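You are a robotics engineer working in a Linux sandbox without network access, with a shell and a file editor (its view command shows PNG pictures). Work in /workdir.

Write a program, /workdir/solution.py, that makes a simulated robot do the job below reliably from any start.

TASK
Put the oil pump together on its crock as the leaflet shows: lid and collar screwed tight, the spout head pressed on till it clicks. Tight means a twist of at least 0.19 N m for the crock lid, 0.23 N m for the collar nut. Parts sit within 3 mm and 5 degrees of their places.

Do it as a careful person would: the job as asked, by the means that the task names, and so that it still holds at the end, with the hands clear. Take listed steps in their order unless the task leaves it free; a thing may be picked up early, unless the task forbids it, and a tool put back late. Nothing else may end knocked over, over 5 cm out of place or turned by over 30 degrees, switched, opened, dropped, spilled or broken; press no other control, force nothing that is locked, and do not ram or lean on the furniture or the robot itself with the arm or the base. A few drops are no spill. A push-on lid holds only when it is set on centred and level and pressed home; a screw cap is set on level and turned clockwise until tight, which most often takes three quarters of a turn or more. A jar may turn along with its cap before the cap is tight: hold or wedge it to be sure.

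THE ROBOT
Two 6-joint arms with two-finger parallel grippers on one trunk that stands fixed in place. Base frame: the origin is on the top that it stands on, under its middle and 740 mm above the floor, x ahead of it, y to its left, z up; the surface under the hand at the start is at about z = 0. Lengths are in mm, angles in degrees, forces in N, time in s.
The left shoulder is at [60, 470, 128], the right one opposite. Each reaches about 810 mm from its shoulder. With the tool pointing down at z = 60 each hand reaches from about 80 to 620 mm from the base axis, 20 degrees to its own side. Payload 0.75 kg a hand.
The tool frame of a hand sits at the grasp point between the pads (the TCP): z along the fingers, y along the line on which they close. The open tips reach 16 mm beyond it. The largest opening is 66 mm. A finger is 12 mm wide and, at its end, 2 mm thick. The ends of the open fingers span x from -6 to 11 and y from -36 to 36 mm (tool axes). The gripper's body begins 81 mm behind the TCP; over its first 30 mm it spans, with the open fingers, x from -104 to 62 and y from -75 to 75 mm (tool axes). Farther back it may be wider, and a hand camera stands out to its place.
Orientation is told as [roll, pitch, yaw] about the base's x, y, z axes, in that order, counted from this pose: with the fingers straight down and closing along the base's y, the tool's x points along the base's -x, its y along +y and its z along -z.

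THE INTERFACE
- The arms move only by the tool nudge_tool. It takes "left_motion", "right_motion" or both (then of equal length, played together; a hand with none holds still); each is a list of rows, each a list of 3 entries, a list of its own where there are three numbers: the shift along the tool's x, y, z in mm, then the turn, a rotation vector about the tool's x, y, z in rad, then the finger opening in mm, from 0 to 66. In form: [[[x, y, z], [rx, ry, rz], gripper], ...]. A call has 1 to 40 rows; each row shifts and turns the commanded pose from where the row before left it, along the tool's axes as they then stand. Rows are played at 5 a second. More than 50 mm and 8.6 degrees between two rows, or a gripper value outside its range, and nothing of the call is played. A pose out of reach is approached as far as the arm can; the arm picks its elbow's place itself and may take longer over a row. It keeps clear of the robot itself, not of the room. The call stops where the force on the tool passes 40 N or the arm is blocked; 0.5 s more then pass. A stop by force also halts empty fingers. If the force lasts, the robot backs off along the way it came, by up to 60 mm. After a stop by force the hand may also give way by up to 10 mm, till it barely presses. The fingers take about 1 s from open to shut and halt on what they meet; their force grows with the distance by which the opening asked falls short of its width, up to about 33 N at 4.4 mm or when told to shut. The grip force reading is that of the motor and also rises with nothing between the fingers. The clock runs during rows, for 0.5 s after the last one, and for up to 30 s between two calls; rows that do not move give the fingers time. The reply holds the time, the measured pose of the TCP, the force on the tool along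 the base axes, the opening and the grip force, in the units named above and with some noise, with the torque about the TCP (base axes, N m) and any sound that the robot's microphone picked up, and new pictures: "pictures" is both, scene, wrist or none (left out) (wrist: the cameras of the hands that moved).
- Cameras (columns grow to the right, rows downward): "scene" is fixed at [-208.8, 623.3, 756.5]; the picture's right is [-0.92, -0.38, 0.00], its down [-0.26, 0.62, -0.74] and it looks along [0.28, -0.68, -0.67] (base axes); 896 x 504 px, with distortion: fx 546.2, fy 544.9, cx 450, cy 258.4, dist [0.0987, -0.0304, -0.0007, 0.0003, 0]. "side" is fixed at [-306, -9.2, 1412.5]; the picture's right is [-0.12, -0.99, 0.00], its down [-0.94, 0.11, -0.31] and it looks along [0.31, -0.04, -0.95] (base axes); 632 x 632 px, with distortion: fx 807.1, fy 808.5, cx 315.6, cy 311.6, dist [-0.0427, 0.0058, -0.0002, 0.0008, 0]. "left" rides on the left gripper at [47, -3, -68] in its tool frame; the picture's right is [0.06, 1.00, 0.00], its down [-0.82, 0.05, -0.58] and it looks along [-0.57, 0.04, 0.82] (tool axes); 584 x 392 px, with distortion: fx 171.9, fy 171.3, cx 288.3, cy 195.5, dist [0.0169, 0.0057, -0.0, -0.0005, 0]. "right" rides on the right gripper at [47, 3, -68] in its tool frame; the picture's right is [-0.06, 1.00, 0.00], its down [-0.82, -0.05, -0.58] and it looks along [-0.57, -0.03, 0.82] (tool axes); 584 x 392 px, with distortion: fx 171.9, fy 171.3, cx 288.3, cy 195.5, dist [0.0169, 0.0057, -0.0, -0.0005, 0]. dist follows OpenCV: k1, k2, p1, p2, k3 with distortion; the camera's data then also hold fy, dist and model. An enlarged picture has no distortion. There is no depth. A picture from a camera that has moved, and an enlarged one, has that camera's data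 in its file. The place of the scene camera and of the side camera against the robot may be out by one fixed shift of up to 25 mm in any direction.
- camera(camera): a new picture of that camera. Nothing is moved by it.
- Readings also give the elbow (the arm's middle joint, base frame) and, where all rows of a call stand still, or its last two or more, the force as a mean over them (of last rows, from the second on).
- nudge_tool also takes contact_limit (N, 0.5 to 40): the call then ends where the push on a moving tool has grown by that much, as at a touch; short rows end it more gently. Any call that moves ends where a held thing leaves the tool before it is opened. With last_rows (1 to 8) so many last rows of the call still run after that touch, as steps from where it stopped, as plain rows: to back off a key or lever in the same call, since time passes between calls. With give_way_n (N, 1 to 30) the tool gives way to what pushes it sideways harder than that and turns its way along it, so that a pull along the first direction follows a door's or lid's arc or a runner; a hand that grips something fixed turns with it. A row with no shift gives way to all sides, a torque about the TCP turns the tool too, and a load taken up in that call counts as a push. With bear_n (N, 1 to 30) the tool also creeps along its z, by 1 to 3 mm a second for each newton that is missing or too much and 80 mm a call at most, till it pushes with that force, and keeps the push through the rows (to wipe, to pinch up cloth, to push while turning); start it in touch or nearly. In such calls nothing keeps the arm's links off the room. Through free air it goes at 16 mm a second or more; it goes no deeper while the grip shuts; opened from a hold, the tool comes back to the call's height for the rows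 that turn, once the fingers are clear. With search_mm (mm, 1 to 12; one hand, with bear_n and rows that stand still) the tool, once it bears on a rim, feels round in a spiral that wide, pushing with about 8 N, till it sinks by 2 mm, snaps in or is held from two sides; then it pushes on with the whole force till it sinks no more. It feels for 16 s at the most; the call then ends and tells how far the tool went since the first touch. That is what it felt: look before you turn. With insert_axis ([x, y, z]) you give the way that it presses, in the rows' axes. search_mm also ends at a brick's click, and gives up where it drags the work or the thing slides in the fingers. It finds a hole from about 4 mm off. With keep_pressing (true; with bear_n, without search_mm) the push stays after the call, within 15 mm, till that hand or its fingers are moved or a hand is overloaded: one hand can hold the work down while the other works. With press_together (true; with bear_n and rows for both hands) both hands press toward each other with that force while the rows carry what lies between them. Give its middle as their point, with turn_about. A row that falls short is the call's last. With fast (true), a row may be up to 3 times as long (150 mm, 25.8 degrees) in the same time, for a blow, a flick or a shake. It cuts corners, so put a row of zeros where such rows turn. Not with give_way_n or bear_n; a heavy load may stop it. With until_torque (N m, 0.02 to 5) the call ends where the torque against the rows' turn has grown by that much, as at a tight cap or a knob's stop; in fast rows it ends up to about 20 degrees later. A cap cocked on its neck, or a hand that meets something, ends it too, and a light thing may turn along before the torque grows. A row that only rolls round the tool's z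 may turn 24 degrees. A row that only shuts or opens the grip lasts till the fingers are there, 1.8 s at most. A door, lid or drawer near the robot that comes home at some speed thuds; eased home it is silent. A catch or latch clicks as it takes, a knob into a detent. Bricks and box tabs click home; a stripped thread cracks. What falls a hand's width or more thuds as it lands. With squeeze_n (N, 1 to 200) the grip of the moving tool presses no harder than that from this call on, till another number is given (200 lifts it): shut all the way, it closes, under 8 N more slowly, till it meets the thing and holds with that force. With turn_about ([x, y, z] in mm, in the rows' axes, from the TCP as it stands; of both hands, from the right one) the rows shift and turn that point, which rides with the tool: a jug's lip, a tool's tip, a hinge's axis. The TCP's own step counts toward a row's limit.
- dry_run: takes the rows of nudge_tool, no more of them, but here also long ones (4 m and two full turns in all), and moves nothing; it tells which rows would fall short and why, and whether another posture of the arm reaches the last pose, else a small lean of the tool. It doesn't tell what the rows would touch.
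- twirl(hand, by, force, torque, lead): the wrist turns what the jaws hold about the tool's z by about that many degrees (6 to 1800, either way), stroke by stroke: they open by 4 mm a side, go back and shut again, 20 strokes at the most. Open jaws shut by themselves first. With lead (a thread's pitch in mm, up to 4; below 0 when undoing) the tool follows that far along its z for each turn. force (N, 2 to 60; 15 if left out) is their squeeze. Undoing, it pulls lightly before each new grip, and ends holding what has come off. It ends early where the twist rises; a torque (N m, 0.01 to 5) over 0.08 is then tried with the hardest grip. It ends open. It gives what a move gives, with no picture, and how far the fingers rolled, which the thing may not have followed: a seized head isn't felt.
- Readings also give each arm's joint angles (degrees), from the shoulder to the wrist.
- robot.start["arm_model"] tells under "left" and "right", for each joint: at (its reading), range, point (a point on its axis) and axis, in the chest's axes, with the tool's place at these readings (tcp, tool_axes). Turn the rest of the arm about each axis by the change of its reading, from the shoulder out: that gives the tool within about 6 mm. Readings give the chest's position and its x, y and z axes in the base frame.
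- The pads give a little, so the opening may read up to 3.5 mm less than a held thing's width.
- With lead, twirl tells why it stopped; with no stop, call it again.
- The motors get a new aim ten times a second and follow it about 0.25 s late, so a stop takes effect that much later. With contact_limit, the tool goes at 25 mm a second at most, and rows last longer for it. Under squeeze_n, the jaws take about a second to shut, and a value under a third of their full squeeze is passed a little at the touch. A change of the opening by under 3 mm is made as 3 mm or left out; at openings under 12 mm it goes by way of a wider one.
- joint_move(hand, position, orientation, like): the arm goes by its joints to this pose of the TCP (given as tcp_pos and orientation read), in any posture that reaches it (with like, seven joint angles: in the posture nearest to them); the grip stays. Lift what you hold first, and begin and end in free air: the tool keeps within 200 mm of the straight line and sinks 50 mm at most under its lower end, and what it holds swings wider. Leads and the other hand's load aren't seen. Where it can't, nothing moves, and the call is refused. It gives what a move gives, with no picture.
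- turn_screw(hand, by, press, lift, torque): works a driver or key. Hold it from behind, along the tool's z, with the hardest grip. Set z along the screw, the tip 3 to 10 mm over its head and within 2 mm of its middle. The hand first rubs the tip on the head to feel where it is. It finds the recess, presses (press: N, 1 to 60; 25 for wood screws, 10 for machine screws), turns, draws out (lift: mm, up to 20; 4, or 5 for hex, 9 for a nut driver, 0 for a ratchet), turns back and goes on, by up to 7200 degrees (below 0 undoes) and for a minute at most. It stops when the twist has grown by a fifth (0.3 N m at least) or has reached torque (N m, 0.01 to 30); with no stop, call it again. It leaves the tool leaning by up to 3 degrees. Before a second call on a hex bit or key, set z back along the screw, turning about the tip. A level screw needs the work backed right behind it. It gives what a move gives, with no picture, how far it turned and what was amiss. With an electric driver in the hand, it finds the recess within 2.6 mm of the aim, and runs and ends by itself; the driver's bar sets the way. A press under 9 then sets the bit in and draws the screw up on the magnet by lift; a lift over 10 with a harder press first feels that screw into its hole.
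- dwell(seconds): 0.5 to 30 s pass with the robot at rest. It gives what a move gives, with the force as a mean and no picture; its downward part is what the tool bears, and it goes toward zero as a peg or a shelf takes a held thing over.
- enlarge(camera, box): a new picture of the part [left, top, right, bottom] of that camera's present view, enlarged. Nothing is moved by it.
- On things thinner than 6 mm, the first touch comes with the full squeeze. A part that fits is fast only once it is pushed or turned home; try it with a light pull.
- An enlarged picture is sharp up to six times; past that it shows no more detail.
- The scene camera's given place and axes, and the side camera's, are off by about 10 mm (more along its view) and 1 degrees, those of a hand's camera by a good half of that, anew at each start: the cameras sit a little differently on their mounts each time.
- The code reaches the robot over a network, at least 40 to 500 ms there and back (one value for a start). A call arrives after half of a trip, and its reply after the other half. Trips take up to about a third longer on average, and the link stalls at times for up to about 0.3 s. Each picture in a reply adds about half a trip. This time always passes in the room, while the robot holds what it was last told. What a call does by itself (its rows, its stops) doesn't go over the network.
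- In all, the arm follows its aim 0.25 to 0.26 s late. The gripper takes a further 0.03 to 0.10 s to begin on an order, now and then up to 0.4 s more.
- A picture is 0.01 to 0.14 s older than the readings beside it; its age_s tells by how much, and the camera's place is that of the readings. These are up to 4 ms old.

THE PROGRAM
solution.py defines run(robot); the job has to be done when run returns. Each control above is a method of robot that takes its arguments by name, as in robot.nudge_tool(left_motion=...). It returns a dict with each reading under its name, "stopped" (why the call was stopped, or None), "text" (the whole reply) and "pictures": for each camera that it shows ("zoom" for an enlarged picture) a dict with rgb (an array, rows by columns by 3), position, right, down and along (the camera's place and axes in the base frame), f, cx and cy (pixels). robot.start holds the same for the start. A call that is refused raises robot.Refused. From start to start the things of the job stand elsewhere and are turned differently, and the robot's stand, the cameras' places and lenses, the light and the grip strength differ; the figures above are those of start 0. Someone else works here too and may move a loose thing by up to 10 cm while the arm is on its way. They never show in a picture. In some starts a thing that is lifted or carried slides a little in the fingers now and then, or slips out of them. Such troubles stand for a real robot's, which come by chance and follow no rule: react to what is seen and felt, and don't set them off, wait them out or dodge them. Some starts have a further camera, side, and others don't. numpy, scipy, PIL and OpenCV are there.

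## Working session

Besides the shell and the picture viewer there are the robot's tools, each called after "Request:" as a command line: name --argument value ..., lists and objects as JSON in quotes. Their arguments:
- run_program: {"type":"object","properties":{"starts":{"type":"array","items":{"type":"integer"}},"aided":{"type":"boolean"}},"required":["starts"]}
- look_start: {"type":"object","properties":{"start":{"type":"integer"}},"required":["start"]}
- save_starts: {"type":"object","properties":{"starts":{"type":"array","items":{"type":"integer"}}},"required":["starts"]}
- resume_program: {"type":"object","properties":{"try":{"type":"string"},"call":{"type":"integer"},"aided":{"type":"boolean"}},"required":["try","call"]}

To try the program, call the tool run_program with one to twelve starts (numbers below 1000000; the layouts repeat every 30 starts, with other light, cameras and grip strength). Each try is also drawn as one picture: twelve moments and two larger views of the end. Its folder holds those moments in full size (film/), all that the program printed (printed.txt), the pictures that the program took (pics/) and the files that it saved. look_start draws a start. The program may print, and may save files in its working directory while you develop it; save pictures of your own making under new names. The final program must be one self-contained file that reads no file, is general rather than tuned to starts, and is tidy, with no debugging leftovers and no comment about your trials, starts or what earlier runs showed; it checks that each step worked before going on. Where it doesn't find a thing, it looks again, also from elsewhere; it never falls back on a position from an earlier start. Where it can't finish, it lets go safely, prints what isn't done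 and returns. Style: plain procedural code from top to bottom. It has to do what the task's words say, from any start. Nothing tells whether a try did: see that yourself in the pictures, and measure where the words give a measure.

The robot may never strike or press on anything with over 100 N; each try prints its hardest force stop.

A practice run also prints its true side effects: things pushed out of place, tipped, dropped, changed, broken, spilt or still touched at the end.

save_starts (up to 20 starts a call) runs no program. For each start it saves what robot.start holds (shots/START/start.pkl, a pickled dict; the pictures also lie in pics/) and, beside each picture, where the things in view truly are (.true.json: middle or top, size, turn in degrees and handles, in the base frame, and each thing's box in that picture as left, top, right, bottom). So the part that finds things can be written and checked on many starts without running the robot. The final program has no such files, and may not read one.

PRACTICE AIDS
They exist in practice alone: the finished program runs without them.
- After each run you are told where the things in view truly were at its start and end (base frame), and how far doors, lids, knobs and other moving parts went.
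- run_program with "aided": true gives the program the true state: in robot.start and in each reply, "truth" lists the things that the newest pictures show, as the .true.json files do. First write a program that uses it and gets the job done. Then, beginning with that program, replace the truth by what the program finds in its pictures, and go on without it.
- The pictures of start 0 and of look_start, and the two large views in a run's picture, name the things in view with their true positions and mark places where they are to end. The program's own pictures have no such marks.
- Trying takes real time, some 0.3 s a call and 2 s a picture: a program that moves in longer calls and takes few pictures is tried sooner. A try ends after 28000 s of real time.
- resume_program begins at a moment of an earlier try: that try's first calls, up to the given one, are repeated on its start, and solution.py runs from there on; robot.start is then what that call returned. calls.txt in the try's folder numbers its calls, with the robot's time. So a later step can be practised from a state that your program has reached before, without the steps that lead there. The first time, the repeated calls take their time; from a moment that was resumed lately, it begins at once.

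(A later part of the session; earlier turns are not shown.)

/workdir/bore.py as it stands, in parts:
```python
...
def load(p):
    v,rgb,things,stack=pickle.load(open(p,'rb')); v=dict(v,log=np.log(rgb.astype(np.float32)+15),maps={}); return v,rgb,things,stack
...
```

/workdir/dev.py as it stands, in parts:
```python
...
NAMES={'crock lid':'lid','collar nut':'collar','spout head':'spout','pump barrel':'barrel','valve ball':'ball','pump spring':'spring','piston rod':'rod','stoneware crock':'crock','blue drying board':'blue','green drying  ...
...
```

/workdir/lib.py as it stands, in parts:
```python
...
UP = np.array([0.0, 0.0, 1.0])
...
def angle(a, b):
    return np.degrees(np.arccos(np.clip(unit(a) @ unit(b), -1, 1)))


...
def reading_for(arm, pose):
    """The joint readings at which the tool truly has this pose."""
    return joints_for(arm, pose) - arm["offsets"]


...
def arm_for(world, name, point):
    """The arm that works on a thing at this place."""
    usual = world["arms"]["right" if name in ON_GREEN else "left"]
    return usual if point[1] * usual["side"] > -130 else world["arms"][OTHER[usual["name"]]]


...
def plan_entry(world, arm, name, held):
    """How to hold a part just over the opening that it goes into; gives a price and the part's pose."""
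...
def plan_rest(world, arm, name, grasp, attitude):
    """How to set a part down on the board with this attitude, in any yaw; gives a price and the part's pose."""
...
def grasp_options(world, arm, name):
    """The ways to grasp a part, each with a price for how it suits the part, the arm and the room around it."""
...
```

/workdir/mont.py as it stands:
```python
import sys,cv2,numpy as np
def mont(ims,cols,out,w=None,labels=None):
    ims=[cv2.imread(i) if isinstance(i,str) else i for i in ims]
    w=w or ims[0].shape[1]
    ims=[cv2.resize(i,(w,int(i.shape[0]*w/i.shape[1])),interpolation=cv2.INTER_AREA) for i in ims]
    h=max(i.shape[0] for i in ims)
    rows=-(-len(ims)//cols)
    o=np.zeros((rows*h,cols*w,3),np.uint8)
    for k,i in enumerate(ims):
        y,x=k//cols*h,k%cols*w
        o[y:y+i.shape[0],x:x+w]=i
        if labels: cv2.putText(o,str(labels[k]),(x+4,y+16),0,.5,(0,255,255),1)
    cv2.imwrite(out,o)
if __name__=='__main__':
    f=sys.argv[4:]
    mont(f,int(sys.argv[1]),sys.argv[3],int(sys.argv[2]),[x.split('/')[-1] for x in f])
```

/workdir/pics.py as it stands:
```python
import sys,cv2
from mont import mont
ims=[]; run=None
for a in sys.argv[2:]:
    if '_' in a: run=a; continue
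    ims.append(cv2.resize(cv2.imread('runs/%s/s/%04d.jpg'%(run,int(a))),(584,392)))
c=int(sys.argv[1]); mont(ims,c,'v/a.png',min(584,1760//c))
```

View /workdir/runs/028_start6/film.png

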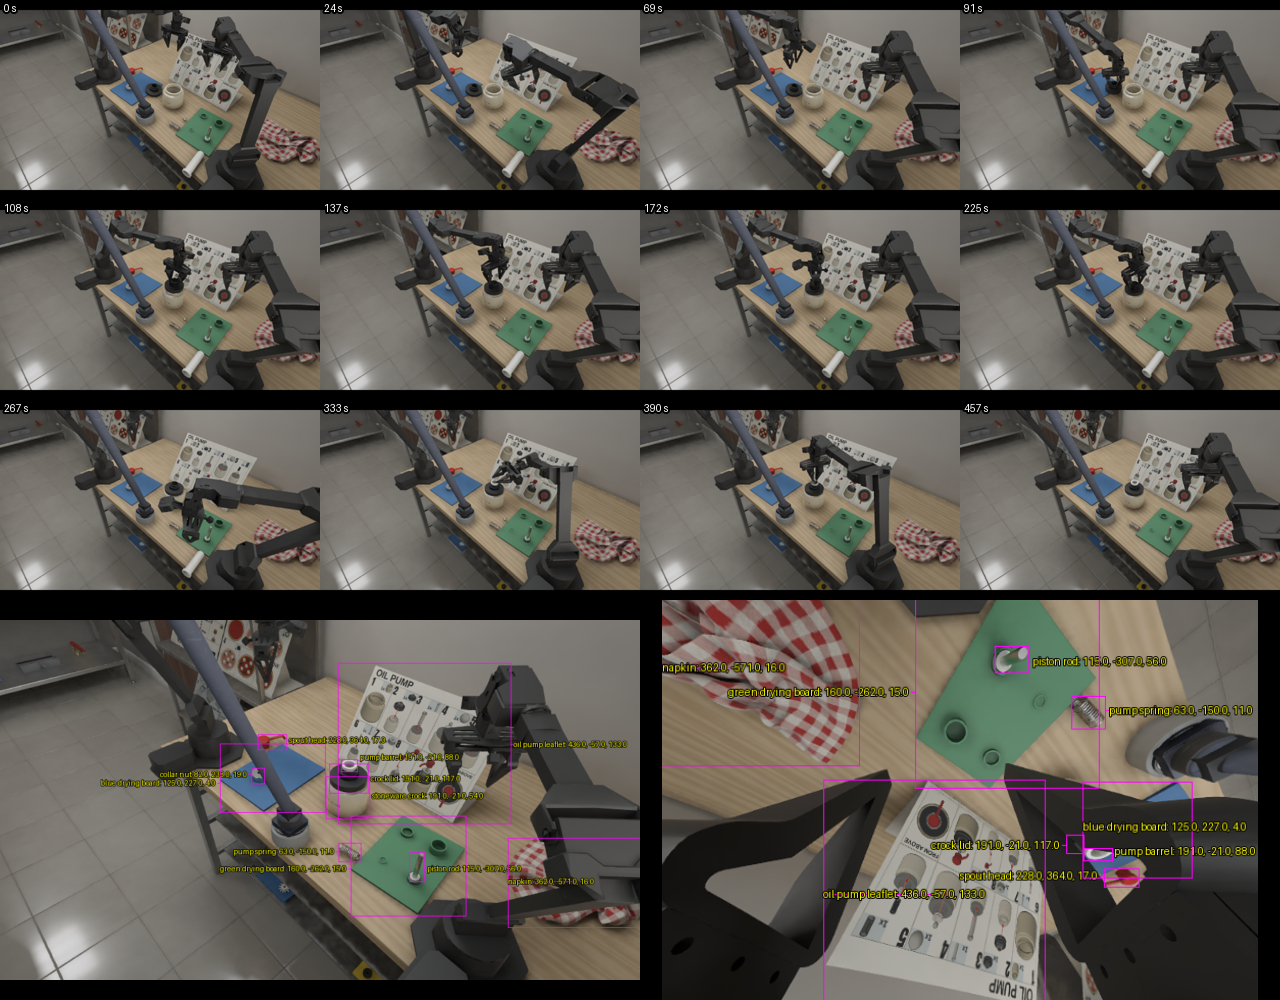

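```bash
cd /workdir && grep -v "(fit)" runs/028_start15/trace.txt | cut -c1-240 | awk '/===== collar/{f=1} f' | head -150
```

```text
[376] ===== collar
[379]   fit crock+lid+barrel+rod [-0.   0.   0.   0.5  3.   0.4] 0.76 at [189.2 -21.5 106.7]
[381]   fit collar [ 0.6 -0.2  0.2 -0.5 -1.7  2.5] 0.83 at [ 34.1 176.1  10.1]
[381]   score collar 1 1.05 [ 34.1 176.1  10.1] tilt 15
[382] plan collar price 6.6 rest None depth 8 lean 0 tilt 15 13 66.0 [105.8   4.5 127.2 -18.   53.7 -41.7] 1.7s
[384]   fit collar [-2.4  4.5 -0.6 -2.3 -0.5 -2.1] 0.73 at [ 31.  175.1   7.8]
[384]   score collar 1 0.97 [ 31.  175.1   7.8] tilt 10
[387]   settle 3 [ -3.9   1.  -20.8] -> [ 0.1  1.1 -0.1 -0.6  0.5 -5.1]
[393]   glide True 68->36 now 35.4 lag [ 1.9 -0.3  0.4  0.1 -0.3 -0.8] lat 0.8 Fz [5, 4, 5, 4, 5, 4]
[396]   glide True 36->28 now 29.2 lag [0.2 0.2 0.9] lat 0.5 Fz [3, 3, 4]
[396]   settle 0 [-0.4  0.3 -0.9] -> [-0.  -0.   0.2 -0.4  0.3 -0.9]
[397]   grip 0 -> 50.0 24.3
[401]   glide True 29->53 now 52.9 lag [ 2.9  0.1  0.4 -0.1] lat 2.8 Fz [-8, -8, -8, -8]
[404]   settle 2 [ 1.2 -2.4 12.9] -> [ 1.   1.2 -0.2  0.4 -0.7 -0.6]
[405]   fit collar [ 0.3  5.4  0.   0.3  0.2 -1.4] 0.79 at [154.4 -16.2 217.8]
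[405]   fit crock+lid+barrel+rod [-0.  -0.   0.  -0.7  1.5  0.8] 0.76 at [188.6 -20.  107.5]
[405]   fit rod [-0.2  0.8 -0.  -1.  -0.3  1.3] 0.73 at [189.5 -19.7 108.7]
[410]   settle 5 [-30.5 -13.7   7. ] -> [-0.3 -0.6  0.2 -0.5 -0.  -0.6]
[411]   fit collar [ 0.3  0.  -0.1 -0.   0.  -0.1] 0.83 at [187.5 -19.4 210.1]
[412]   settle 1 [-0.6  0.  -0.5] -> [-0.2 -0.   0.2 -0.2 -0.1  0.4]
[426]   glide True 211->176 now 178.6 lag [-2.6 -0.9 -1.   0.1 -0.4 -0.1  1.2 -1.6 -0.4  0.2  0.2 -0.2  0.7  2.8] lat 1.7 Fz [6, 8, 8, 8, 9, 8, 5, 7, 7, 6, 7, 6, 6, 6]
[439]   glide True 176->138 now 142.4 lag [-2.8  0.3  0.3  0.1 -0.7  2.3 -0.8  0.2  1.8  0.9 -2.1  0.9  3.9] lat 1.3 Fz [5, 5, -1, 3, 3, 4, 5, 3, 4, 3, 6, 0, 2]
[440]   grip 66.0 -> 66.0 0.0
[445]   glide True 163->193 now 192.7 lag [ 3.6 -0.7  1.6 -3.2  0. ] lat 2.2 Fz [-2, -5, -5, -7, -3]
[447]   fit crock+lid+barrel+rod [-0.   0.   0.   1.3 -1.2 -0.9] 0.59 at [190.4 -20.8 107.8]
[447]   fit crock+lid+barrel+rod+collar [ 0.   0.  -0.   1.3 -1.2 -0.7] 0.73 at [189.4 -21.3 133.8]
[447]   fit crock+lid+barrel+rod+collar [-0.1 -0.   0.   1.3 -1.1 -1.4] 0.77 at [189.4 -21.  141.1]
[447]   fit collar [ 0.4 -1.3  0.   0.8 -1.   9.4] 0.77 at [188.7 -20.2 142.5]
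[447]   fit crock+lid+barrel+rod [-0.   0.   0.   0.  -0.1  0.5] 0.82 at [190.4 -20.8 107.8]
[447]   on_stack collar True [-0.4  1.3  0.  -0.8  1.1  9. ]
[447]   truth collar [189.0, -21.0, 150.0] yaw 176.0 tilt 0 [139.0, 161.0] {}
[449]   settle 1 [  0.1   0.7 -12.3] -> [-0.1 -0.2 -0.1 -0.1  0.5  1. ]
[459]   glide True 194->164 now 164.1 lag [ 1.5 -2.7 -3.4 -2.7  0.2 -0.4  0.1  1.1  0.5  0.6] lat 1.4 Fz [4, 6, 5, 6, 5, 3, 4, -1, 5, 4]
[459]   settle 0 [-0.2 -0.3 -0.6] -> [-0.1 -0.1  0.1 -0.2 -0.3 -0.6]
[460]   grip 0 -> 50.2 24.5
[461]   screw 156.0 did 155.5 twist 0.06 [188.4 -19.4 160.8] F [-1.4  7.8  6.2]
[462]   screw 156.0 did 156.0 twist 0.09 [189.1 -21.3 156.2] F [-0.6  1.1  9.3]
[463]   grip 66 -> 66.0 0.0
[467]   settle 1 [-1.1  0.5 -3.4] -> [-0.1 -0.   0.1 -0.2  0.4 -3.2]
[469]   glide True 167->161 now 159.6 lag [ 0.7 -1.3] lat 1.2 Fz [4, 3]
[470]   settle 1 [-0.1  0.1  1.3] -> [-0.2 -0.2 -0.3 -0.4 -0.4  1.3]
[471]   grip 0 -> 49.5 24.6
[472]   screw 156.0 did 155.4 twist 0.07 [188.7 -20.9 157.4] F [ 1.  -4.5 12.8]
[473]   screw 156.0 did 156.1 twist 0.02 [188.4 -20.7 154.1] F [-3.2 11.7  4.2]
[474]   grip 66 -> 65.6 0.0
[478]   settle 2 [-1.1 -1.1 -5.2] -> [ 0.  -0.  -0.4 -0.4  0.6  1.8]
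[480]   glide True 164->158 now 159.4 lag [0.3 1.1] lat 0.9 Fz [2, 5]
[481]   settle 1 [ 0.5  0.4 -1.1] -> [-0.1 -0.1  0.1  0.2 -0.2  0.5]
[482]   grip 0 -> 50.0 24.7
[483]   screw 156.0 did 155.4 twist 0.08 [189.1 -21.9 151.8] F [-2.   9.2  4.1]
[484]   grip 66 -> 65.6 0.0
[487]   settle 1 [ 0.9 -1.3  0.1] -> [ 0.  -0.1  0.   0.9 -1.   0.1]
[489]   glide True 163->157 now 158.2 lag [-1.9  1.2] lat 0.5 Fz [3, 2]
[491]   settle 2 [-0.5  0.1 -1.2] -> [-0.1 -0.3 -0.1 -0.2  0.5  1.1]
[492]   grip 0 -> 49.6 25.0
[493]    !! stopped in row 36 (left hand): the torque grew by the amount asked; the commanded pose is now the measured one stopped in row 36 (left hand): the torque grew by the amount asked; the commanded pose is now the measured one
[493]   screw 156.0 did 135.1 twist -0.16 [188.8 -20.8 154.3] F [-1.   7.4 -0.1]
[494]   screw 4.0 did 1.5 twist 0.25 [188.8 -20.9 154.1] F [ 1.4 -5.5 16. ]
[495]   screw 1.7 did 1.5 twist 0.24 [188.9 -21.1 153.9] F [ 0.7 -2.7 17.8]
[496]   screw 1.9 did 1.3 twist 0.27 [189.  -21.2 153.8] F [-0.4 -3.4 19.4]
[497]   screw 1.5 did 1.2 twist 0.36 [189.  -21.3 153.7] F [-3.3  9.9 14.5]
[498]   screw 1.5 did 1.3 twist 0.37 [189.2 -21.6 153.3] F [-2.   5.2 19.9]
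[499]    !! None left hand out of reach, approached as far as the arm can: row 1 (row 1: the arm can't take that pose from this posture; short by 0.0 mm and 3.0 degrees)
[499]   grip 66 -> 65.6 0.0
[502]   fit crock+lid+barrel+rod [-0.  -0.   0.   1.1 -1.2  0.1] 0.59 at [191.1 -21.8 107.9]
[502]   fit crock+lid+barrel+rod+collar [-0.  -0.   0.   1.1 -1.2  0. ] 0.77 at [190.1 -22.2 133.5]
[502]   fit collar [ 0.1 -0.1 -0.   0.4 -1.1  1.8] 0.80 at [189.7 -21.2 135.3]
[502]   fit crock+lid+barrel+rod [-0.  -0.   0.   0.1 -0.1  0.1] 0.82 at [191.1 -21.8 108. ]
[502]   on_stack collar True [-0.1  0.1 -0.  -0.5  1.3  1.6]
[502]   truth collar [190.0, -21.0, 142.0] yaw -11.0 tilt 0 [131.0, 153.0] {}
[502]   truth collar [190.0, -21.0, 142.0] yaw -11.0 tilt 0 [131.0, 153.0] {}
[502]   truth crock [190.0, -21.0, 54.0] yaw -92.0 tilt 0 [0.0, 108.0] {}
[502] KEPT w_spout_502
[502] ===== spout
[504]   fit spout [-0.5  0.4  0.1 -0.7 -2.2  1. ] 0.77 at [ 19.7 274.7  18.1]
[504]   score spout 1 1.05 [ 19.7 274.7  18.1] tilt 78
[505] plan spout price 18.0 rest None depth 11 lean 36 tilt 45 24.5 66 [130.9  13.8 127.5 -22.8  79.  -42.9] 0.4s
[507]   fit spout [ 0.2  0.2 -0.2 -2.   0.1  1.4] 0.83 at [ 17.8 274.8  19.4]
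[507]   score spout 1 1.20 [ 17.8 274.8  19.4] tilt 78
[508]   settle 1 [  1.8   4.9 -15.5] -> [ 0.2  0.2 -0.3  1.8  0.4 -4.6]
[514]   glide True 59->36 now 36.1 lag [-0.2 -0.8 -0.1  1.   0.6 -0.5] lat 1.4 Fz [4, 1, 2, 5, 4, 4]
[517]   glide True 36->30 now 30.3 lag [-0.1 -0.1 -0.1] lat 0.8 Fz [4, 4, 4]
[517]   settle 0 [-0.1  0.   0.1] -> [ 0.3 -0.1 -0.1 -0.1  0.   0.1]
[518]   grip 0 -> 42.3 25.2
[522]   glide True 29->53 now 53.6 lag [ 0.6  0.3  0.7 -0.2] lat 1.7 Fz [-7, -7, -8, -7]
[523]    !! None left hand out of reach, approached as far as the arm can: row 10 (row 10: joint 5 at its end (1 is at the shoulder); short by 7.0 mm and 0.0 degrees)
[523]   EXC Mishap('the left hand did not get where it was sent (None)')
[523]   truth spout [-4.0, 302.0, 271.0] yaw -105.0 tilt 86 [238.0, 305.0] {}
[523]   truth crock [190.0, -21.0, 54.0] yaw -92.0 tilt 0 [0.0, 108.0] {}
[524]    !! None left hand out of reach, approached as far as the arm can: row 1 (row 1: joint 5 at its end (1 is at the shoulder); short by 6.0 mm and 0.0 degrees)
[525]    !! None left hand out of reach, approached as far as the arm can: row 1 (row 1: joint 5 at its end (1 is at the shoulder); short by 7.0 mm and 1.0 degrees)
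[526]    !! None left hand out of reach, approached as far as the arm can: row 1 (row 1: joint 5 at its end (1 is at the shoulder); short by 10.0 mm and 0.0 degrees)
[527]    !! None left hand out of reach, approached as far as the arm can: row 1 (row 1: joint 5 at its end (1 is at the shoulder); short by 10.0 mm and 0.0 degrees)
[528]    !! None left hand out of reach, approached as far as the arm can: row 1 (row 1: joint 5 at its end (1 is at the shoulder); short by 11.0 mm and 0.0 degrees)
[528]   glide True 286->316 now 289.6 lag [ 4.5  9.4 15.2 20.6 26.4] lat 2.1 Fz [-7, -6, -4, -6, -5]
[529]    !! None left hand out of reach, approached as far as the arm can: row 1 (row 1: joint 5 at its end (1 is at the shoulder); short by 13.0 mm and 0.0 degrees)
[530]    !! None left hand out of reach, approached as far as the arm can: row 1 (row 1: joint 5 at its end (1 is at the shoulder); short by 7.0 mm and 0.0 degrees)
[531]    !! None left hand out of reach, approached as far as the arm can: row 1 (row 1: joint 5 at its end (1 is at the shoulder); short by 7.0 mm and 1.0 degrees)
[532]    !! None left hand out of reach, approached as far as the arm can: row 1 (row 1: joint 5 at its end (1 is at the shoulder); short by 10.0 mm and 0.0 degrees)
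[533]    !! None left hand out of reach, approached as far as the arm can: row 1 (row 1: joint 5 at its end (1 is at the shoulder); short by 10.0 mm and 0.0 degrees)
[534]    !! None left hand out of reach, approached as far as the arm can: row 1 (row 1: joint 5 at its end (1 is at the shoulder); short by 10.0 mm and 0.0 degrees)
[534]   glide True 290->320 now 294.3 lag [ 4.1  9.8 15.4 21.  26.1] lat 2.7 Fz [-6, -5, -6, -5, -4]
[535]    !! None left hand out of reach, approached as far as the arm can: row 1 (row 1: joint 5 at its end (1 is at the shoulder); short by 23.0 mm and 0.0 degrees)
[536]    !! None left hand out of reach, approached as far as the arm can: row 1 (row 1: joint 5 at its end (1 is at the shoulder); short by 7.0 mm and 0.0 degrees)
[537]    !! None left hand out of reach, approached as far as the arm can: row 1 (row 1: joint 5 at its end (1 is at the shoulder); short by 11.0 mm and 0.0 degrees)
[538]    !! None left hand out of reach, approached as far as the arm can: row 1 (row 1: joint 5 at its end (1 is at the shoulder); short by 11.0 mm and 0.0 degrees)
[539]    !! None left hand out of reach, approached as far as the arm can: row 1 (row 1: joint 5 at its end (1 is at the shoulder); short by 8.0 mm and 1.0 degrees)
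[540]    !! None left hand out of reach, approached as far as the arm can: row 1 (row 1: joint 5 at its end (1 is at the shoulder); short by 10.0 mm and 0.0 degrees)
[540]   glide True 295->325 now 297.9 lag [ 5.5 11.3 15.8 21.6 26.8] lat 1.8 Fz [-4, -6, -6, -5, -5]
[541]    !! None left hand out of reach, approached as far as the arm can: row 1 (row 1: joint 5 at its end (1 is at the shoulder); short by 20.0 mm and 0.0 degrees)
[542]    !! None left hand out of reach, approached as far as the arm can: row 1 (row 1: joint 5 at its end (1 is at the shoulder); short by 6.0 mm and 0.0 degrees)
[543]    !! None left hand out of reach, approached as far as the arm can: row 1 (row 1: joint 5 at its end (1 is at the shoulder); short by 11.0 mm and 0.0 degrees)
[544]    !! None left hand out of reach, approached as far as the arm can: row 1 (row 1: joint 5 at its end (1 is at the shoulder); short by 11.0 mm and 0.0 degrees)
[545]    !! None left hand out of reach, approached as far as the arm can: row 1 (row 1: joint 5 at its end (1 is at the shoulder); short by 8.0 mm and 1.0 degrees)
[546]    !! None left hand out of reach, approached as far as the arm can: row 1 (row 1: joint 5 at its end (1 is at the shoulder); short by 10.0 mm and 0.0 degrees)
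[546]   glide True 298->328 now 301.9 lag [ 5.  10.8 15.4 20.6 26.4] lat 1.9 Fz [-6, -5, -5, -6, -6]
[547]    !! None left hand out of reach, approached as far as the arm can: row 1 (row 1: joint 5 at its end (1 is at the shoulder); short by 15.0 mm and 0.0 degrees)
[548]    !! None left hand out of reach, approached as far as the arm can: row 1 (row 1: joint 5 at its end (1 is at the shoulder); short by 7.0 mm and 0.0 degrees)
[549]    !! None left hand out of reach, approached as far as the arm can: row 1 (row 1: joint 5 at its end (1 is at the shoulder); short by 7.0 mm and 1.0 degrees)
[550]    !! None left hand out of reach, approached as far as the arm can: row 1 (row 1: joint 5 at its end (1 is at the shoulder); short by 10.0 mm and 0.0 degrees)
[551]    !! None left hand out of reach, approached as far as the arm can: row 1 (row 1: joint 5 at its end (1 is at the shoulder); short by 10.0 mm and 0.0 degrees)
[552]    !! None left hand out of reach, approached as far as the arm can: row 1 (row 1: joint 5 at its end (1 is at the shoulder); short by 10.0 mm and 0.0 degrees)
[552]   glide True 303->333 now 306.1 lag [ 4.9 10.2 16.  21.6 26.8] lat 1.7 Fz [-6, -7, -5, -7, -5]
[553]    !! None left hand out of reach, approached as far as the arm can: row 1 (row 1: joint 5 at its end (1 is at the shoulder); short by 11.0 mm and 0.0 degrees)
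[554]    !! None left hand out of reach, approached as far as the arm can: row 1 (row 1: joint 5 at its end (1 is at the shoulder); short by 6.0 mm and 0.0 degrees)
[555]    !! None left hand out of reach, approached as far as the arm can: row 1 (row 1: joint 5 at its end (1 is at the shoulder); short by 7.0 mm and 1.0 degrees)
[556]    !! None left hand out of reach, approached as far as the arm can: row 1 (row 1: joint 5 at its end (1 is at the shoulder); short by 10.0 mm and 0.0 degrees)
[557]    !! None left hand out of reach, approached as far as the arm can: row 1 (row 1: joint 5 at its end (1 is at the shoulder); short by 9.0 mm and 0.0 degrees)
[558]    !! None left hand out of reach, approached as far as the arm can: row 1 (row 1: joint 5 at its end (1 is at the shoulder); short by 10.0 mm and 0.0 degrees)
[558]   glide True 306->336 now 309.6 lag [ 4.6 10.4 15.5 21.2 26.9] lat 2.4 Fz [-5, -5, -6, -6, -5]
[559]    !! None left hand out of reach, approached as far as the arm can: row 1 (row 1: joint 5 at its end (1 is at the shoulder); short by 8.0 mm and 0.0 degrees)
[560]    !! None left hand out of reach, approached as far as the arm can: row 1 (row 1: joint 5 at its end (1 is at the shoulder); short by 6.0 mm and 0.0 degrees)
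[561]    !! None left hand out of reach, approached as far as the arm can: row 1 (row 1: joint 5 at its end (1 is at the shoulder); short by 7.0 mm and 1.0 degrees)
[562]    !! None left hand out of reach, approached as far as the arm can: row 1 (row 1: joint 5 at its end (1 is at the shoulder); short by 9.0 mm and 0.0 degrees)
[563]    !! None left hand out of reach, approached as far as the arm can: row 1 (row 1: joint 5 at its end (1 is at the shoulder); short by 9.0 mm and 0.0 degrees)
[564]    !! None left hand out of reach, approached as far as the arm can: row 1 (row 1: joint 5 at its end (1 is at the shoulder); short by 9.0 mm and 0.0 degrees)
[564]   glide True 311->341 now 314.8 lag [ 5.   9.9 15.3 20.8 26. ] lat 2.8 Fz [-4, -6, -6, -5, -6]
[565]    !! None left hand out of reach, approached as far as the arm can: row 2 (row 2: joint 5 at its end (1 is at the shoulder); short by 17.0 mm and 5.0 degrees)
[566]    !! None left hand out of reach, approached as far as the arm can: row 1 (row 1: joint 5 at its end (1 is at the shoulder); short by 6.0 mm and 0.0 degrees)
[567]    !! None left hand out of reach, approached as far as the arm can: row 1 (row 1: joint 5 at its end (1 is at the shoulder); short by 10.0 mm and 0.0 degrees)
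[568]    !! None left hand out of reach, approached as far as the arm can: row 1 (row 1: joint 5 at its end (1 is at the shoulder); short by 10.0 mm and 0.0 degrees)
[569]    !! None left hand out of reach, approached as far as the arm can: row 1 (row 1: joint 5 at its end (1 is at the shoulder); short by 6.0 mm and 1.0 degrees)
[570]    !! None left hand out of reach, approached as far as the arm can: row 1 (row 1: joint 5 at its end (1 is at the shoulder); short by 9.0 mm and 0.0 degrees)
[570]   glide True 316->346 now 320.5 lag [ 4.5 10.2 14.5 20.4 25.3] lat 2.3 Fz [-6, -6, -5, -4, -6]
[571]    !! None left hand out of reach, approached as far as the arm can: row 2 (row 2: joint 5 at its end (1 is at the shoulder); short by 19.0 mm and 6.0 degrees)
[572]    !! None left hand out of reach, approached as far as the arm can: row 1 (row 1: joint 5 at its end (1 is at the shoulder); short by 5.0 mm and 0.0 degrees)
[573]    !! None left hand out of reach, approached as far as the arm can: row 1 (row 1: joint 5 at its end (1 is at the shoulder); short by 9.0 mm and 0.0 degrees)
[574]    !! None left hand out of reach, approached as far as the arm can: row 1 (row 1: joint 5 at its end (1 is at the shoulder); short by 10.0 mm and 0.0 degrees)
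[575]    !! None left hand out of reach, approached as far as the arm can: row 1 (row 1: joint 5 at its end (1 is at the shoulder); short by 9.0 mm and 0.0 degrees)
[576]    !! None left hand out of reach, approached as far as the arm can: row 1 (row 1: joint 5 at its end (1 is at the shoulder); short by 7.0 mm and 1.0 degrees)
```

```bash
cd /workdir && grep -v "(fit)" runs/028_start5/trace.txt | cut -c1-240 | awk '/===== spout/{f=1} f' | head -120
```

```text
[507] ===== spout
[509]   fit spout [-1.5  0.7 -0.1 -0.  -1.4  0.1] 0.87 at [ 36.1 258.3   8.1]
[509]   score spout 1 1.23 [ 36.1 258.3   8.1] tilt 2
[510] plan spout price 6.7 rest None depth 4 lean 0 tilt 2 24.5 66 [ 95.5 -14.8 146.2  -1.5  48.7  99.4] 1.3s
[512]   fit spout [ 1.4 -0.7  0.1  0.5  0.8  1.2] 0.88 at [ 36.8 259.5   9.4]
[512]   score spout 1 1.25 [ 36.8 259.5   9.4] tilt 0
[514]   settle 2 [ -0.9  -0.6 -17.5] -> [ 0.2 -0.   0.1 -0.4  0.1 -1.9]
[520]   glide True 78->46 now 46.5 lag [-0.3  0.8  0.   0.4 -0.6  0.6] lat 0.8 Fz [6, 5, 5, 5, 5, 4]
[523]   glide True 46->38 now 37.0 lag [ 0.5 -0.3 -0.9] lat 0.9 Fz [5, 6, 5]
[523]   settle 0 [ 0.2 -0.6  0.9] -> [ 0.3  0.   0.6  0.2 -0.6  0.9]
[524]   grip 0 -> 7.7 29.6
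[524]   EXC Mishap('the fingers did not close on the spout')
[524]   truth spout [71.0, 262.0, 26.0] yaw -88.0 tilt 4 [6.0, 45.0] {}
[524]   truth crock [138.0, -21.0, 54.0] yaw -92.0 tilt 0 [0.0, 108.0] {}
[525]   grip 23.7 -> 23.8 0.1
[526] KEPT w_spout_526
[526] ===== spout
[528]   fit spout [16.2 -4.4 17.4 10.8 15.8 -7.9] 0.12 at [ 48.1 280.    2.2]
[528]   score spout 1 0.14 [ 48.1 280.    2.2] tilt 16
[534]   score spout 3 1.05 [102.7 261.   10.2] tilt 1
[534]   score spout 3 1.05 [102.8 260.9   9.8] tilt 1
[534]   score spout 3 0.56 [106.6 242.4  33.7] tilt 106
[534]   score spout 3 1.04 [102.5 259.4  10.1] tilt 4
[534]   score spout 3 0.60 [106.4 277.7  25.5] tilt 93
[534]   score spout 3 1.04 [103.  262.7  10.4] tilt 2
[536]   fit spout [-0.6 -0.7  0.   1.4 -0.9 -1.4] 0.88 at [104.4 259.8   8.4]
[536]   score spout 1 1.23 [104.4 259.8   8.4] tilt 2
[537] plan spout price 6.8 rest None depth 4 lean 0 tilt 2 24.5 66 [ 77.3 -14.5 145.8  -1.6  48.9 107. ] 1.4s
[539]   fit spout [ 1.2 -0.1  0.3  0.3  1.   0.9] 0.88 at [104.8 261.1   9.3]
[539]   score spout 1 1.23 [104.8 261.1   9.3] tilt 0
[541]   settle 2 [ -0.   -0.8 -14.8] -> [ 0.1 -0.1 -0.  -0.8  0.7 -0.8]
[547]   glide True 78->46 now 45.2 lag [ 0.9  0.3  0.2  0.   0.6 -0.6] lat 0.8 Fz [5, 4, 5, 5, 5, 5]
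[550]   glide True 46->38 now 37.8 lag [-0.4  0.5  0. ] lat 0.6 Fz [4, 5, 5]
[550]   settle 0 [-0.5 -0.1 -0. ] -> [ 0.4  0.1 -0.2 -0.5 -0.1 -0. ]
[551]   grip 0 -> 42.1 29.8
[555]   glide True 37->61 now 61.3 lag [ 1.1  0.7  0.1 -0. ] lat 3.1 Fz [-8, -7, -9, -8]
[556]    !! stopped in row 10 (left hand): the held thing left the tool; the commanded pose is now the measured one heard: thud | stopped in row 10 (left hand): the held thing left the tool; the commanded pose is now the measured one
[556]   EXC Mishap('the spout slipped out of the fingers')
[556]   truth spout [415.0, 310.0, 15.0] yaw 82.0 tilt 78 [-19.0, 50.0] {}
[556]   truth crock [138.0, -21.0, 54.0] yaw -92.0 tilt 0 [0.0, 108.0] {}
[557]   grip 16.0 -> 16.0 0.1
[558] KEPT w_spout_558
[558] ===== spout
[560]   fit spout [-5.3  1.1 -0.1 -1.7  1.7  1.6] 0.60 at [101.4 260.7 260.9]
[560]   score spout 1 0.60 [101.4 260.7 260.9] tilt 7
[566]   score spout 3 0.29 [ 98.9 337.4  10.1] tilt 4
[566]   score spout 3 0.25 [ 45.6 341.4   3.5] tilt 15
[566]   score spout 3 0.26 [ 67.7 297.   10.7] tilt 90
[566]   score spout 3 0.10 [206.  243.6  28.6] tilt 95
[566]   score spout 3 0.37 [243.4 184.3  25.3] tilt 69
[566]   score spout 3 0.16 [211.2 298.2  23.3] tilt 104
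[568]   fit spout [  3.1  -1.1 -15.5   5.8   1.3  -1.6] 0.14 at [250.  190.   23.5]
[568]   score spout 1 0.14 [250.  190.   23.5] tilt 68
[570]   fit spout [-2.2 -1.6  2.4  3.7  1.  -0.3] 0.25 at [103.1 337.8   9.9]
[570]   score spout 1 0.25 [103.1 337.8   9.9] tilt 5
[572]   fit spout [  0.  -10.1   0.2  -4.4   0.4  -5.5] 0.26 at [ 63.3 297.4   5.2]
[572]   score spout 1 0.26 [ 63.3 297.4   5.2] tilt 90
[610]   fit spout [-0.8 -0.   0.1  1.4  1.5  1. ] 0.82 at [386.7 302.4  19.7]
[610]   score spout 1 1.17 [386.7 302.4  19.7] tilt 78
[610]   EXC Mishap('there is no room to grasp the spout')
[610]   truth spout [415.0, 310.0, 15.0] yaw 82.0 tilt 78 [-19.0, 50.0] {}
[610]   truth crock [138.0, -21.0, 54.0] yaw -92.0 tilt 0 [0.0, 108.0] {}
[611]   grip 66 -> 65.9 0.1
[612] KEPT w_spout_612
[612] ===== spout
[614]   fit spout [ 0.1  0.1 -0.1 -0.3 -0.  -0.2] 0.83 at [386.5 302.4  19.6]
[614]   score spout 1 1.16 [386.5 302.4  19.6] tilt 78
[614]   EXC Mishap('there is no room to grasp the spout')
[614]   truth spout [415.0, 310.0, 15.0] yaw 82.0 tilt 78 [-19.0, 50.0] {}
[614]   truth crock [138.0, -21.0, 54.0] yaw -92.0 tilt 0 [0.0, 108.0] {}
[615]   grip 66 -> 65.9 0.1
[616] KEPT w_spout_616
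[616] ===== spout
[618]   fit spout [ 0.2  0.1 -0.1 -0.1 -0.1  0.3] 0.83 at [386.4 302.3  19.9]
[618]   score spout 1 1.16 [386.4 302.3  19.9] tilt 78
[618]   EXC Mishap('there is no room to grasp the spout')
[618]   truth spout [415.0, 310.0, 15.0] yaw 82.0 tilt 78 [-19.0, 50.0] {}
[618]   truth crock [138.0, -21.0, 54.0] yaw -92.0 tilt 0 [0.0, 108.0] {}
[619]   grip 66 -> 65.9 0.0
[620] KEPT w_spout_620
[620] ===== spout
[622]   fit spout [ 0.  -0.1  0.1 -0.1  0.2 -0. ] 0.82 at [386.3 302.5  19.9]
[622]   score spout 1 1.16 [386.3 302.5  19.9] tilt 78
[622]   EXC Mishap('there is no room to grasp the spout')
[622]   truth spout [415.0, 310.0, 15.0] yaw 82.0 tilt 78 [-19.0, 50.0] {}
[622]   truth crock [138.0, -21.0, 54.0] yaw -92.0 tilt 0 [0.0, 108.0] {}
```

```bash
cd /workdir && ls shots; python - <<'E'
import json,glob
from dev import NAMES
for s in range(20):
    T={}
    for f in glob.glob(f'shots/{s}/pics/*.true.json')+glob.glob(f'shots/{s}/*.true.json'):
        d=json.load(open(f))
        for t in (d if isinstance(d,list) else d.get('things',d.get('truth',[]))): T[NAMES.get(t['name'],t['name'])]=t
    print(s,' '.join('%s%s t%s y%s|'%(n,[int(x) for x in T[n]['centre']],T[n].get('tilt'),int(T[n]['yaw'])) for n in ('lid','collar','spout','barrel','spring','rod','ball') if n in T).replace(', ',','))
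E
```

```text
0
1
10
11
12
13
14
15
16
17
18
19
2
3
4
5
6
7
8
9
0 lid[252,157,31] t0 y111| collar[23,155,16] t13 y78| spout[50,314,25] t0 y-177| barrel[71,-350,60] t0 y-38| spring[267,-188,34] t0 y-82| rod[119,-278,56] t0 y-95| ball[156,-165,17] t40 y26|
1 lid[227,220,31] t0 y-90| collar[131,85,11] t0 y-100| spout[6,307,17] t22 y-67| barrel[170,-296,68] t0 y-62| spring[157,-171,34] t0 y83| rod[117,-290,56] t0 y-90| ball[283,-202,17] t0 y152|
2 lid[223,122,31] t0 y-26| collar[23,164,16] t13 y-150| spout[249,287,25] t0 y139| barrel[65,-248,68] t0 y0| spring[232,-205,34] t0 y-90| rod[117,-290,56] t0 y-90| ball[181,-193,17] t0 y105|
3 lid[225,186,31] t0 y-170| collar[104,88,11] t0 y-90| spout[4,277,17] t13 y-120| barrel[49,-223,68] t0 y72| spring[266,-180,34] t0 y40| rod[117,-290,56] t0 y-90| ball[117,-205,17] t0 y-90|
4 lid[242,137,31] t0 y15| collar[112,138,19] t0 y173| spout[153,302,25] t0 y80| barrel[221,-374,60] t0 y-91| spring[13,-139,12] t90 y-99| rod[105,-264,56] t0 y-93| ball[156,-167,17] t0 y74|
5 lid[177,220,31] t0 y-90| collar[218,107,17] t13 y53| spout[6,273,25] t0 y-113| barrel[27,-328,68] t0 y167| spring[237,-151,26] t0 y72| rod[79,-298,56] t0 y-92| ball[15,-154,9] t0 y102|
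6 lid[175,123,30] t9 y108| collar[82,238,19] t0 y-81| spout[228,364,17] t0 y72| barrel[-23,-339,15] t90 y-84| spring[63,-150,11] t90 y7| rod[115,-307,56] t0 y-84| ball[136,-155,9] t0 y-104|
7 lid[227,220,31] t0 y-90| collar[266,129,19] t0 y86| spout[98,245,25] t0 y25| barrel[16,-235,60] t0 y-55| spring[115,-166,34] t0 y117| rod[117,-290,56] t0 y-90| ball[274,-203,17] t0 y100|
8 lid[71,154,31] t0 y17| collar[218,97,11] t0 y64| spout[108,321,25] t0 y-126| barrel[41,-262,68] t0 y-77| spring[63,-170,34] t0 y14| rod[102,-279,56] t0 y-76| ball[295,-167,9] t0 y56|
9 lid[224,198,31] t0 y125| collar[108,164,19] t0 y77| spout[18,287,17] t25 y-26| barrel[255,-213,68] t0 y39| spring[16,-203,11] t90 y98| rod[137,-302,56] t0 y-77| ball[145,-172,17] t0 y-61|
10 lid[227,219,31] t0 y-93| collar[127,114,17] t14 y-99| spout[76,257,25] t0 y-59| barrel[72,-252,68] t0 y87| spring[134,-184,34] t0 y83| rod[116,-304,56] t0 y-90| ball[64,-151,9] t0 y-53|
11 lid[236,152,31] t0 y-20| collar[58,136,19] t0 y64| spout[182,288,25] t0 y-155| barrel[191,-258,68] t0 y-168| spring[141,-202,34] t0 y-82| rod[103,-294,56] t0 y-89| ball[266,-203,17] t0 y84|
12 lid[224,127,31] t0 y113| collar[101,199,19] t0 y105| spout[195,300,25] t0 y151| barrel[-17,-329,15] t90 y-85| spring[232,-205,34] t0 y-90| rod[117,-290,56] t0 y-90| ball[80,-188,17] t0 y11|
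13 lid[227,220,31] t0 y-90| collar[268,108,17] t13 y-64| spout[127,320,25] t0 y-93| barrel[14,-246,60] t0 y82| spring[249,-182,34] t0 y-36| rod[117,-290,56] t0 y-90| ball[98,-168,17] t0 y-136|
14 lid[178,126,31] t0 y6| collar[41,167,19] t0 y-179| spout[57,284,25] t0 y106| barrel[273,-375,60] t0 y162| spring[324,-202,12] t90 y-95| rod[117,-290,56] t0 y-90| ball[78,-164,17] t0 y-100|
15 lid[213,167,31] t0 y19| collar[32,178,17] t15 y-153| spout[2,305,15] t79 y-131| barrel[270,-368,60] t0 y-165| spring[232,-205,34] t0 y-90| rod[117,-290,56] t0 y-90| ball[74,-178,17] t0 y-29|
16 lid[224,181,31] t0 y-147| collar[28,219,17] t15 y-100| spout[245,348,18] t15 y144| barrel[29,-265,60] t0 y-122| spring[232,-205,34] t0 y-90| rod[117,-290,56] t0 y-90| ball[83,-194,17] t0 y-30|
17 lid[254,156,31] t0 y-171| collar[138,148,19] t0 y59| spout[224,298,25] t0 y-161| barrel[261,-430,18] t87 y-1| spring[309,-131,11] t90 y151| rod[117,-290,56] t0 y-90| ball[60,-173,17] t0 y156|
18 lid[227,220,31] t0 y-90| collar[39,167,19] t0 y-107| spout[231,314,25] t0 y-85| barrel[83,-306,68] t0 y-156| spring[183,-203,34] t0 y114| rod[134,-297,56] t0 y-87| ball[46,-153,9] t0 y-114|
19 lid[223,222,31] t0 y-96| collar[89,148,19] t0 y175| spout[216,316,25] t0 y-103| barrel[232,-375,60] t0 y166| spring[276,-163,34] t0 y-64| rod[117,-290,56] t0 y-90| ball[93,-175,17] t0 y-179|
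```

```bash
cd /workdir && cat > t10.py <<'E'
import pickle,sys
from dev import *
w,T,scene,n=pickle.load(open(sys.argv[1],'rb')); name=sys.argv[2]
arm=arm_for(w,name,w['last seen'][name]); print(arm['name'],arm['limits'].T,arm['links'],arm['shoulder'])
for k,p in w['things'].items(): print(k,p[:3,3],p[:3,0],p[:3,2])
o=grasp_options(w,arm,name); print(len(o))
for x in o[:12]:
    print('%.1f'%x['price'],x['height'],'lean %.0f'%angle(x['held'][:3,2],-UP),'tilt %.0f'%angle(x['tool'][:3,2],-UP),reading_for(arm,x['tool']),plan_entry(w,arm,name,x['held'])[0],plan_rest(w,arm,name,x,np.eye(3))[0],plan_rest(w,arm,name,x,w['things'][name][:3,:3])[0])
E
python t10.py runs/028_start5/w_spout_612.pkl spout; python pics.py 3 028_start6 300 303 028_start5 610 528 560 028_start15 507
```

```text
left [[-175. -104.    2. -175. -105. -175.]
 [ 175.   70.  178.  175.  126.  175.]] [305.9 300.  199.7] [ 59.9 470.1 128. ]
blue [120.1 218.2   0. ] [ 1. -0.  0.] [0. 0. 1.]
green [ 132.1 -261.2    0. ] [ 1. -0.  0.] [0. 0. 1.]
leaflet [284.1   8.6   4.7] [ 1. -0.  0.] [-0.  0.  1.]
crock [140.1 -23.4   1.5] [ 1. -0. -0.] [ 0. -0.  1.]
lid [140.3 -23.   96.5] [-1.  0.  0.] [ 0. -0.  1.]
barrel [140.1 -22.   29.8] [-1.  0.  0.] [ 0. -0.  1.]
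ball [140.2 -23.4  32.5] [-1.  0.  0.] [ 0. -0.  1.]
spring [140.3 -23.4  53.5] [-1.  0.  0.] [ 0. -0.  1.]
rod [140.2 -23.8 106.4] [-1.  0.  0.] [0. 0. 1.]
collar [140.1 -23.4 132.5] [-1.  0.  0.] [0. 0. 1.]
spout [386.7 302.4  19.7] [ 0.8  0.6 -0.2] [ 0.6 -0.8  0.2]
0
```

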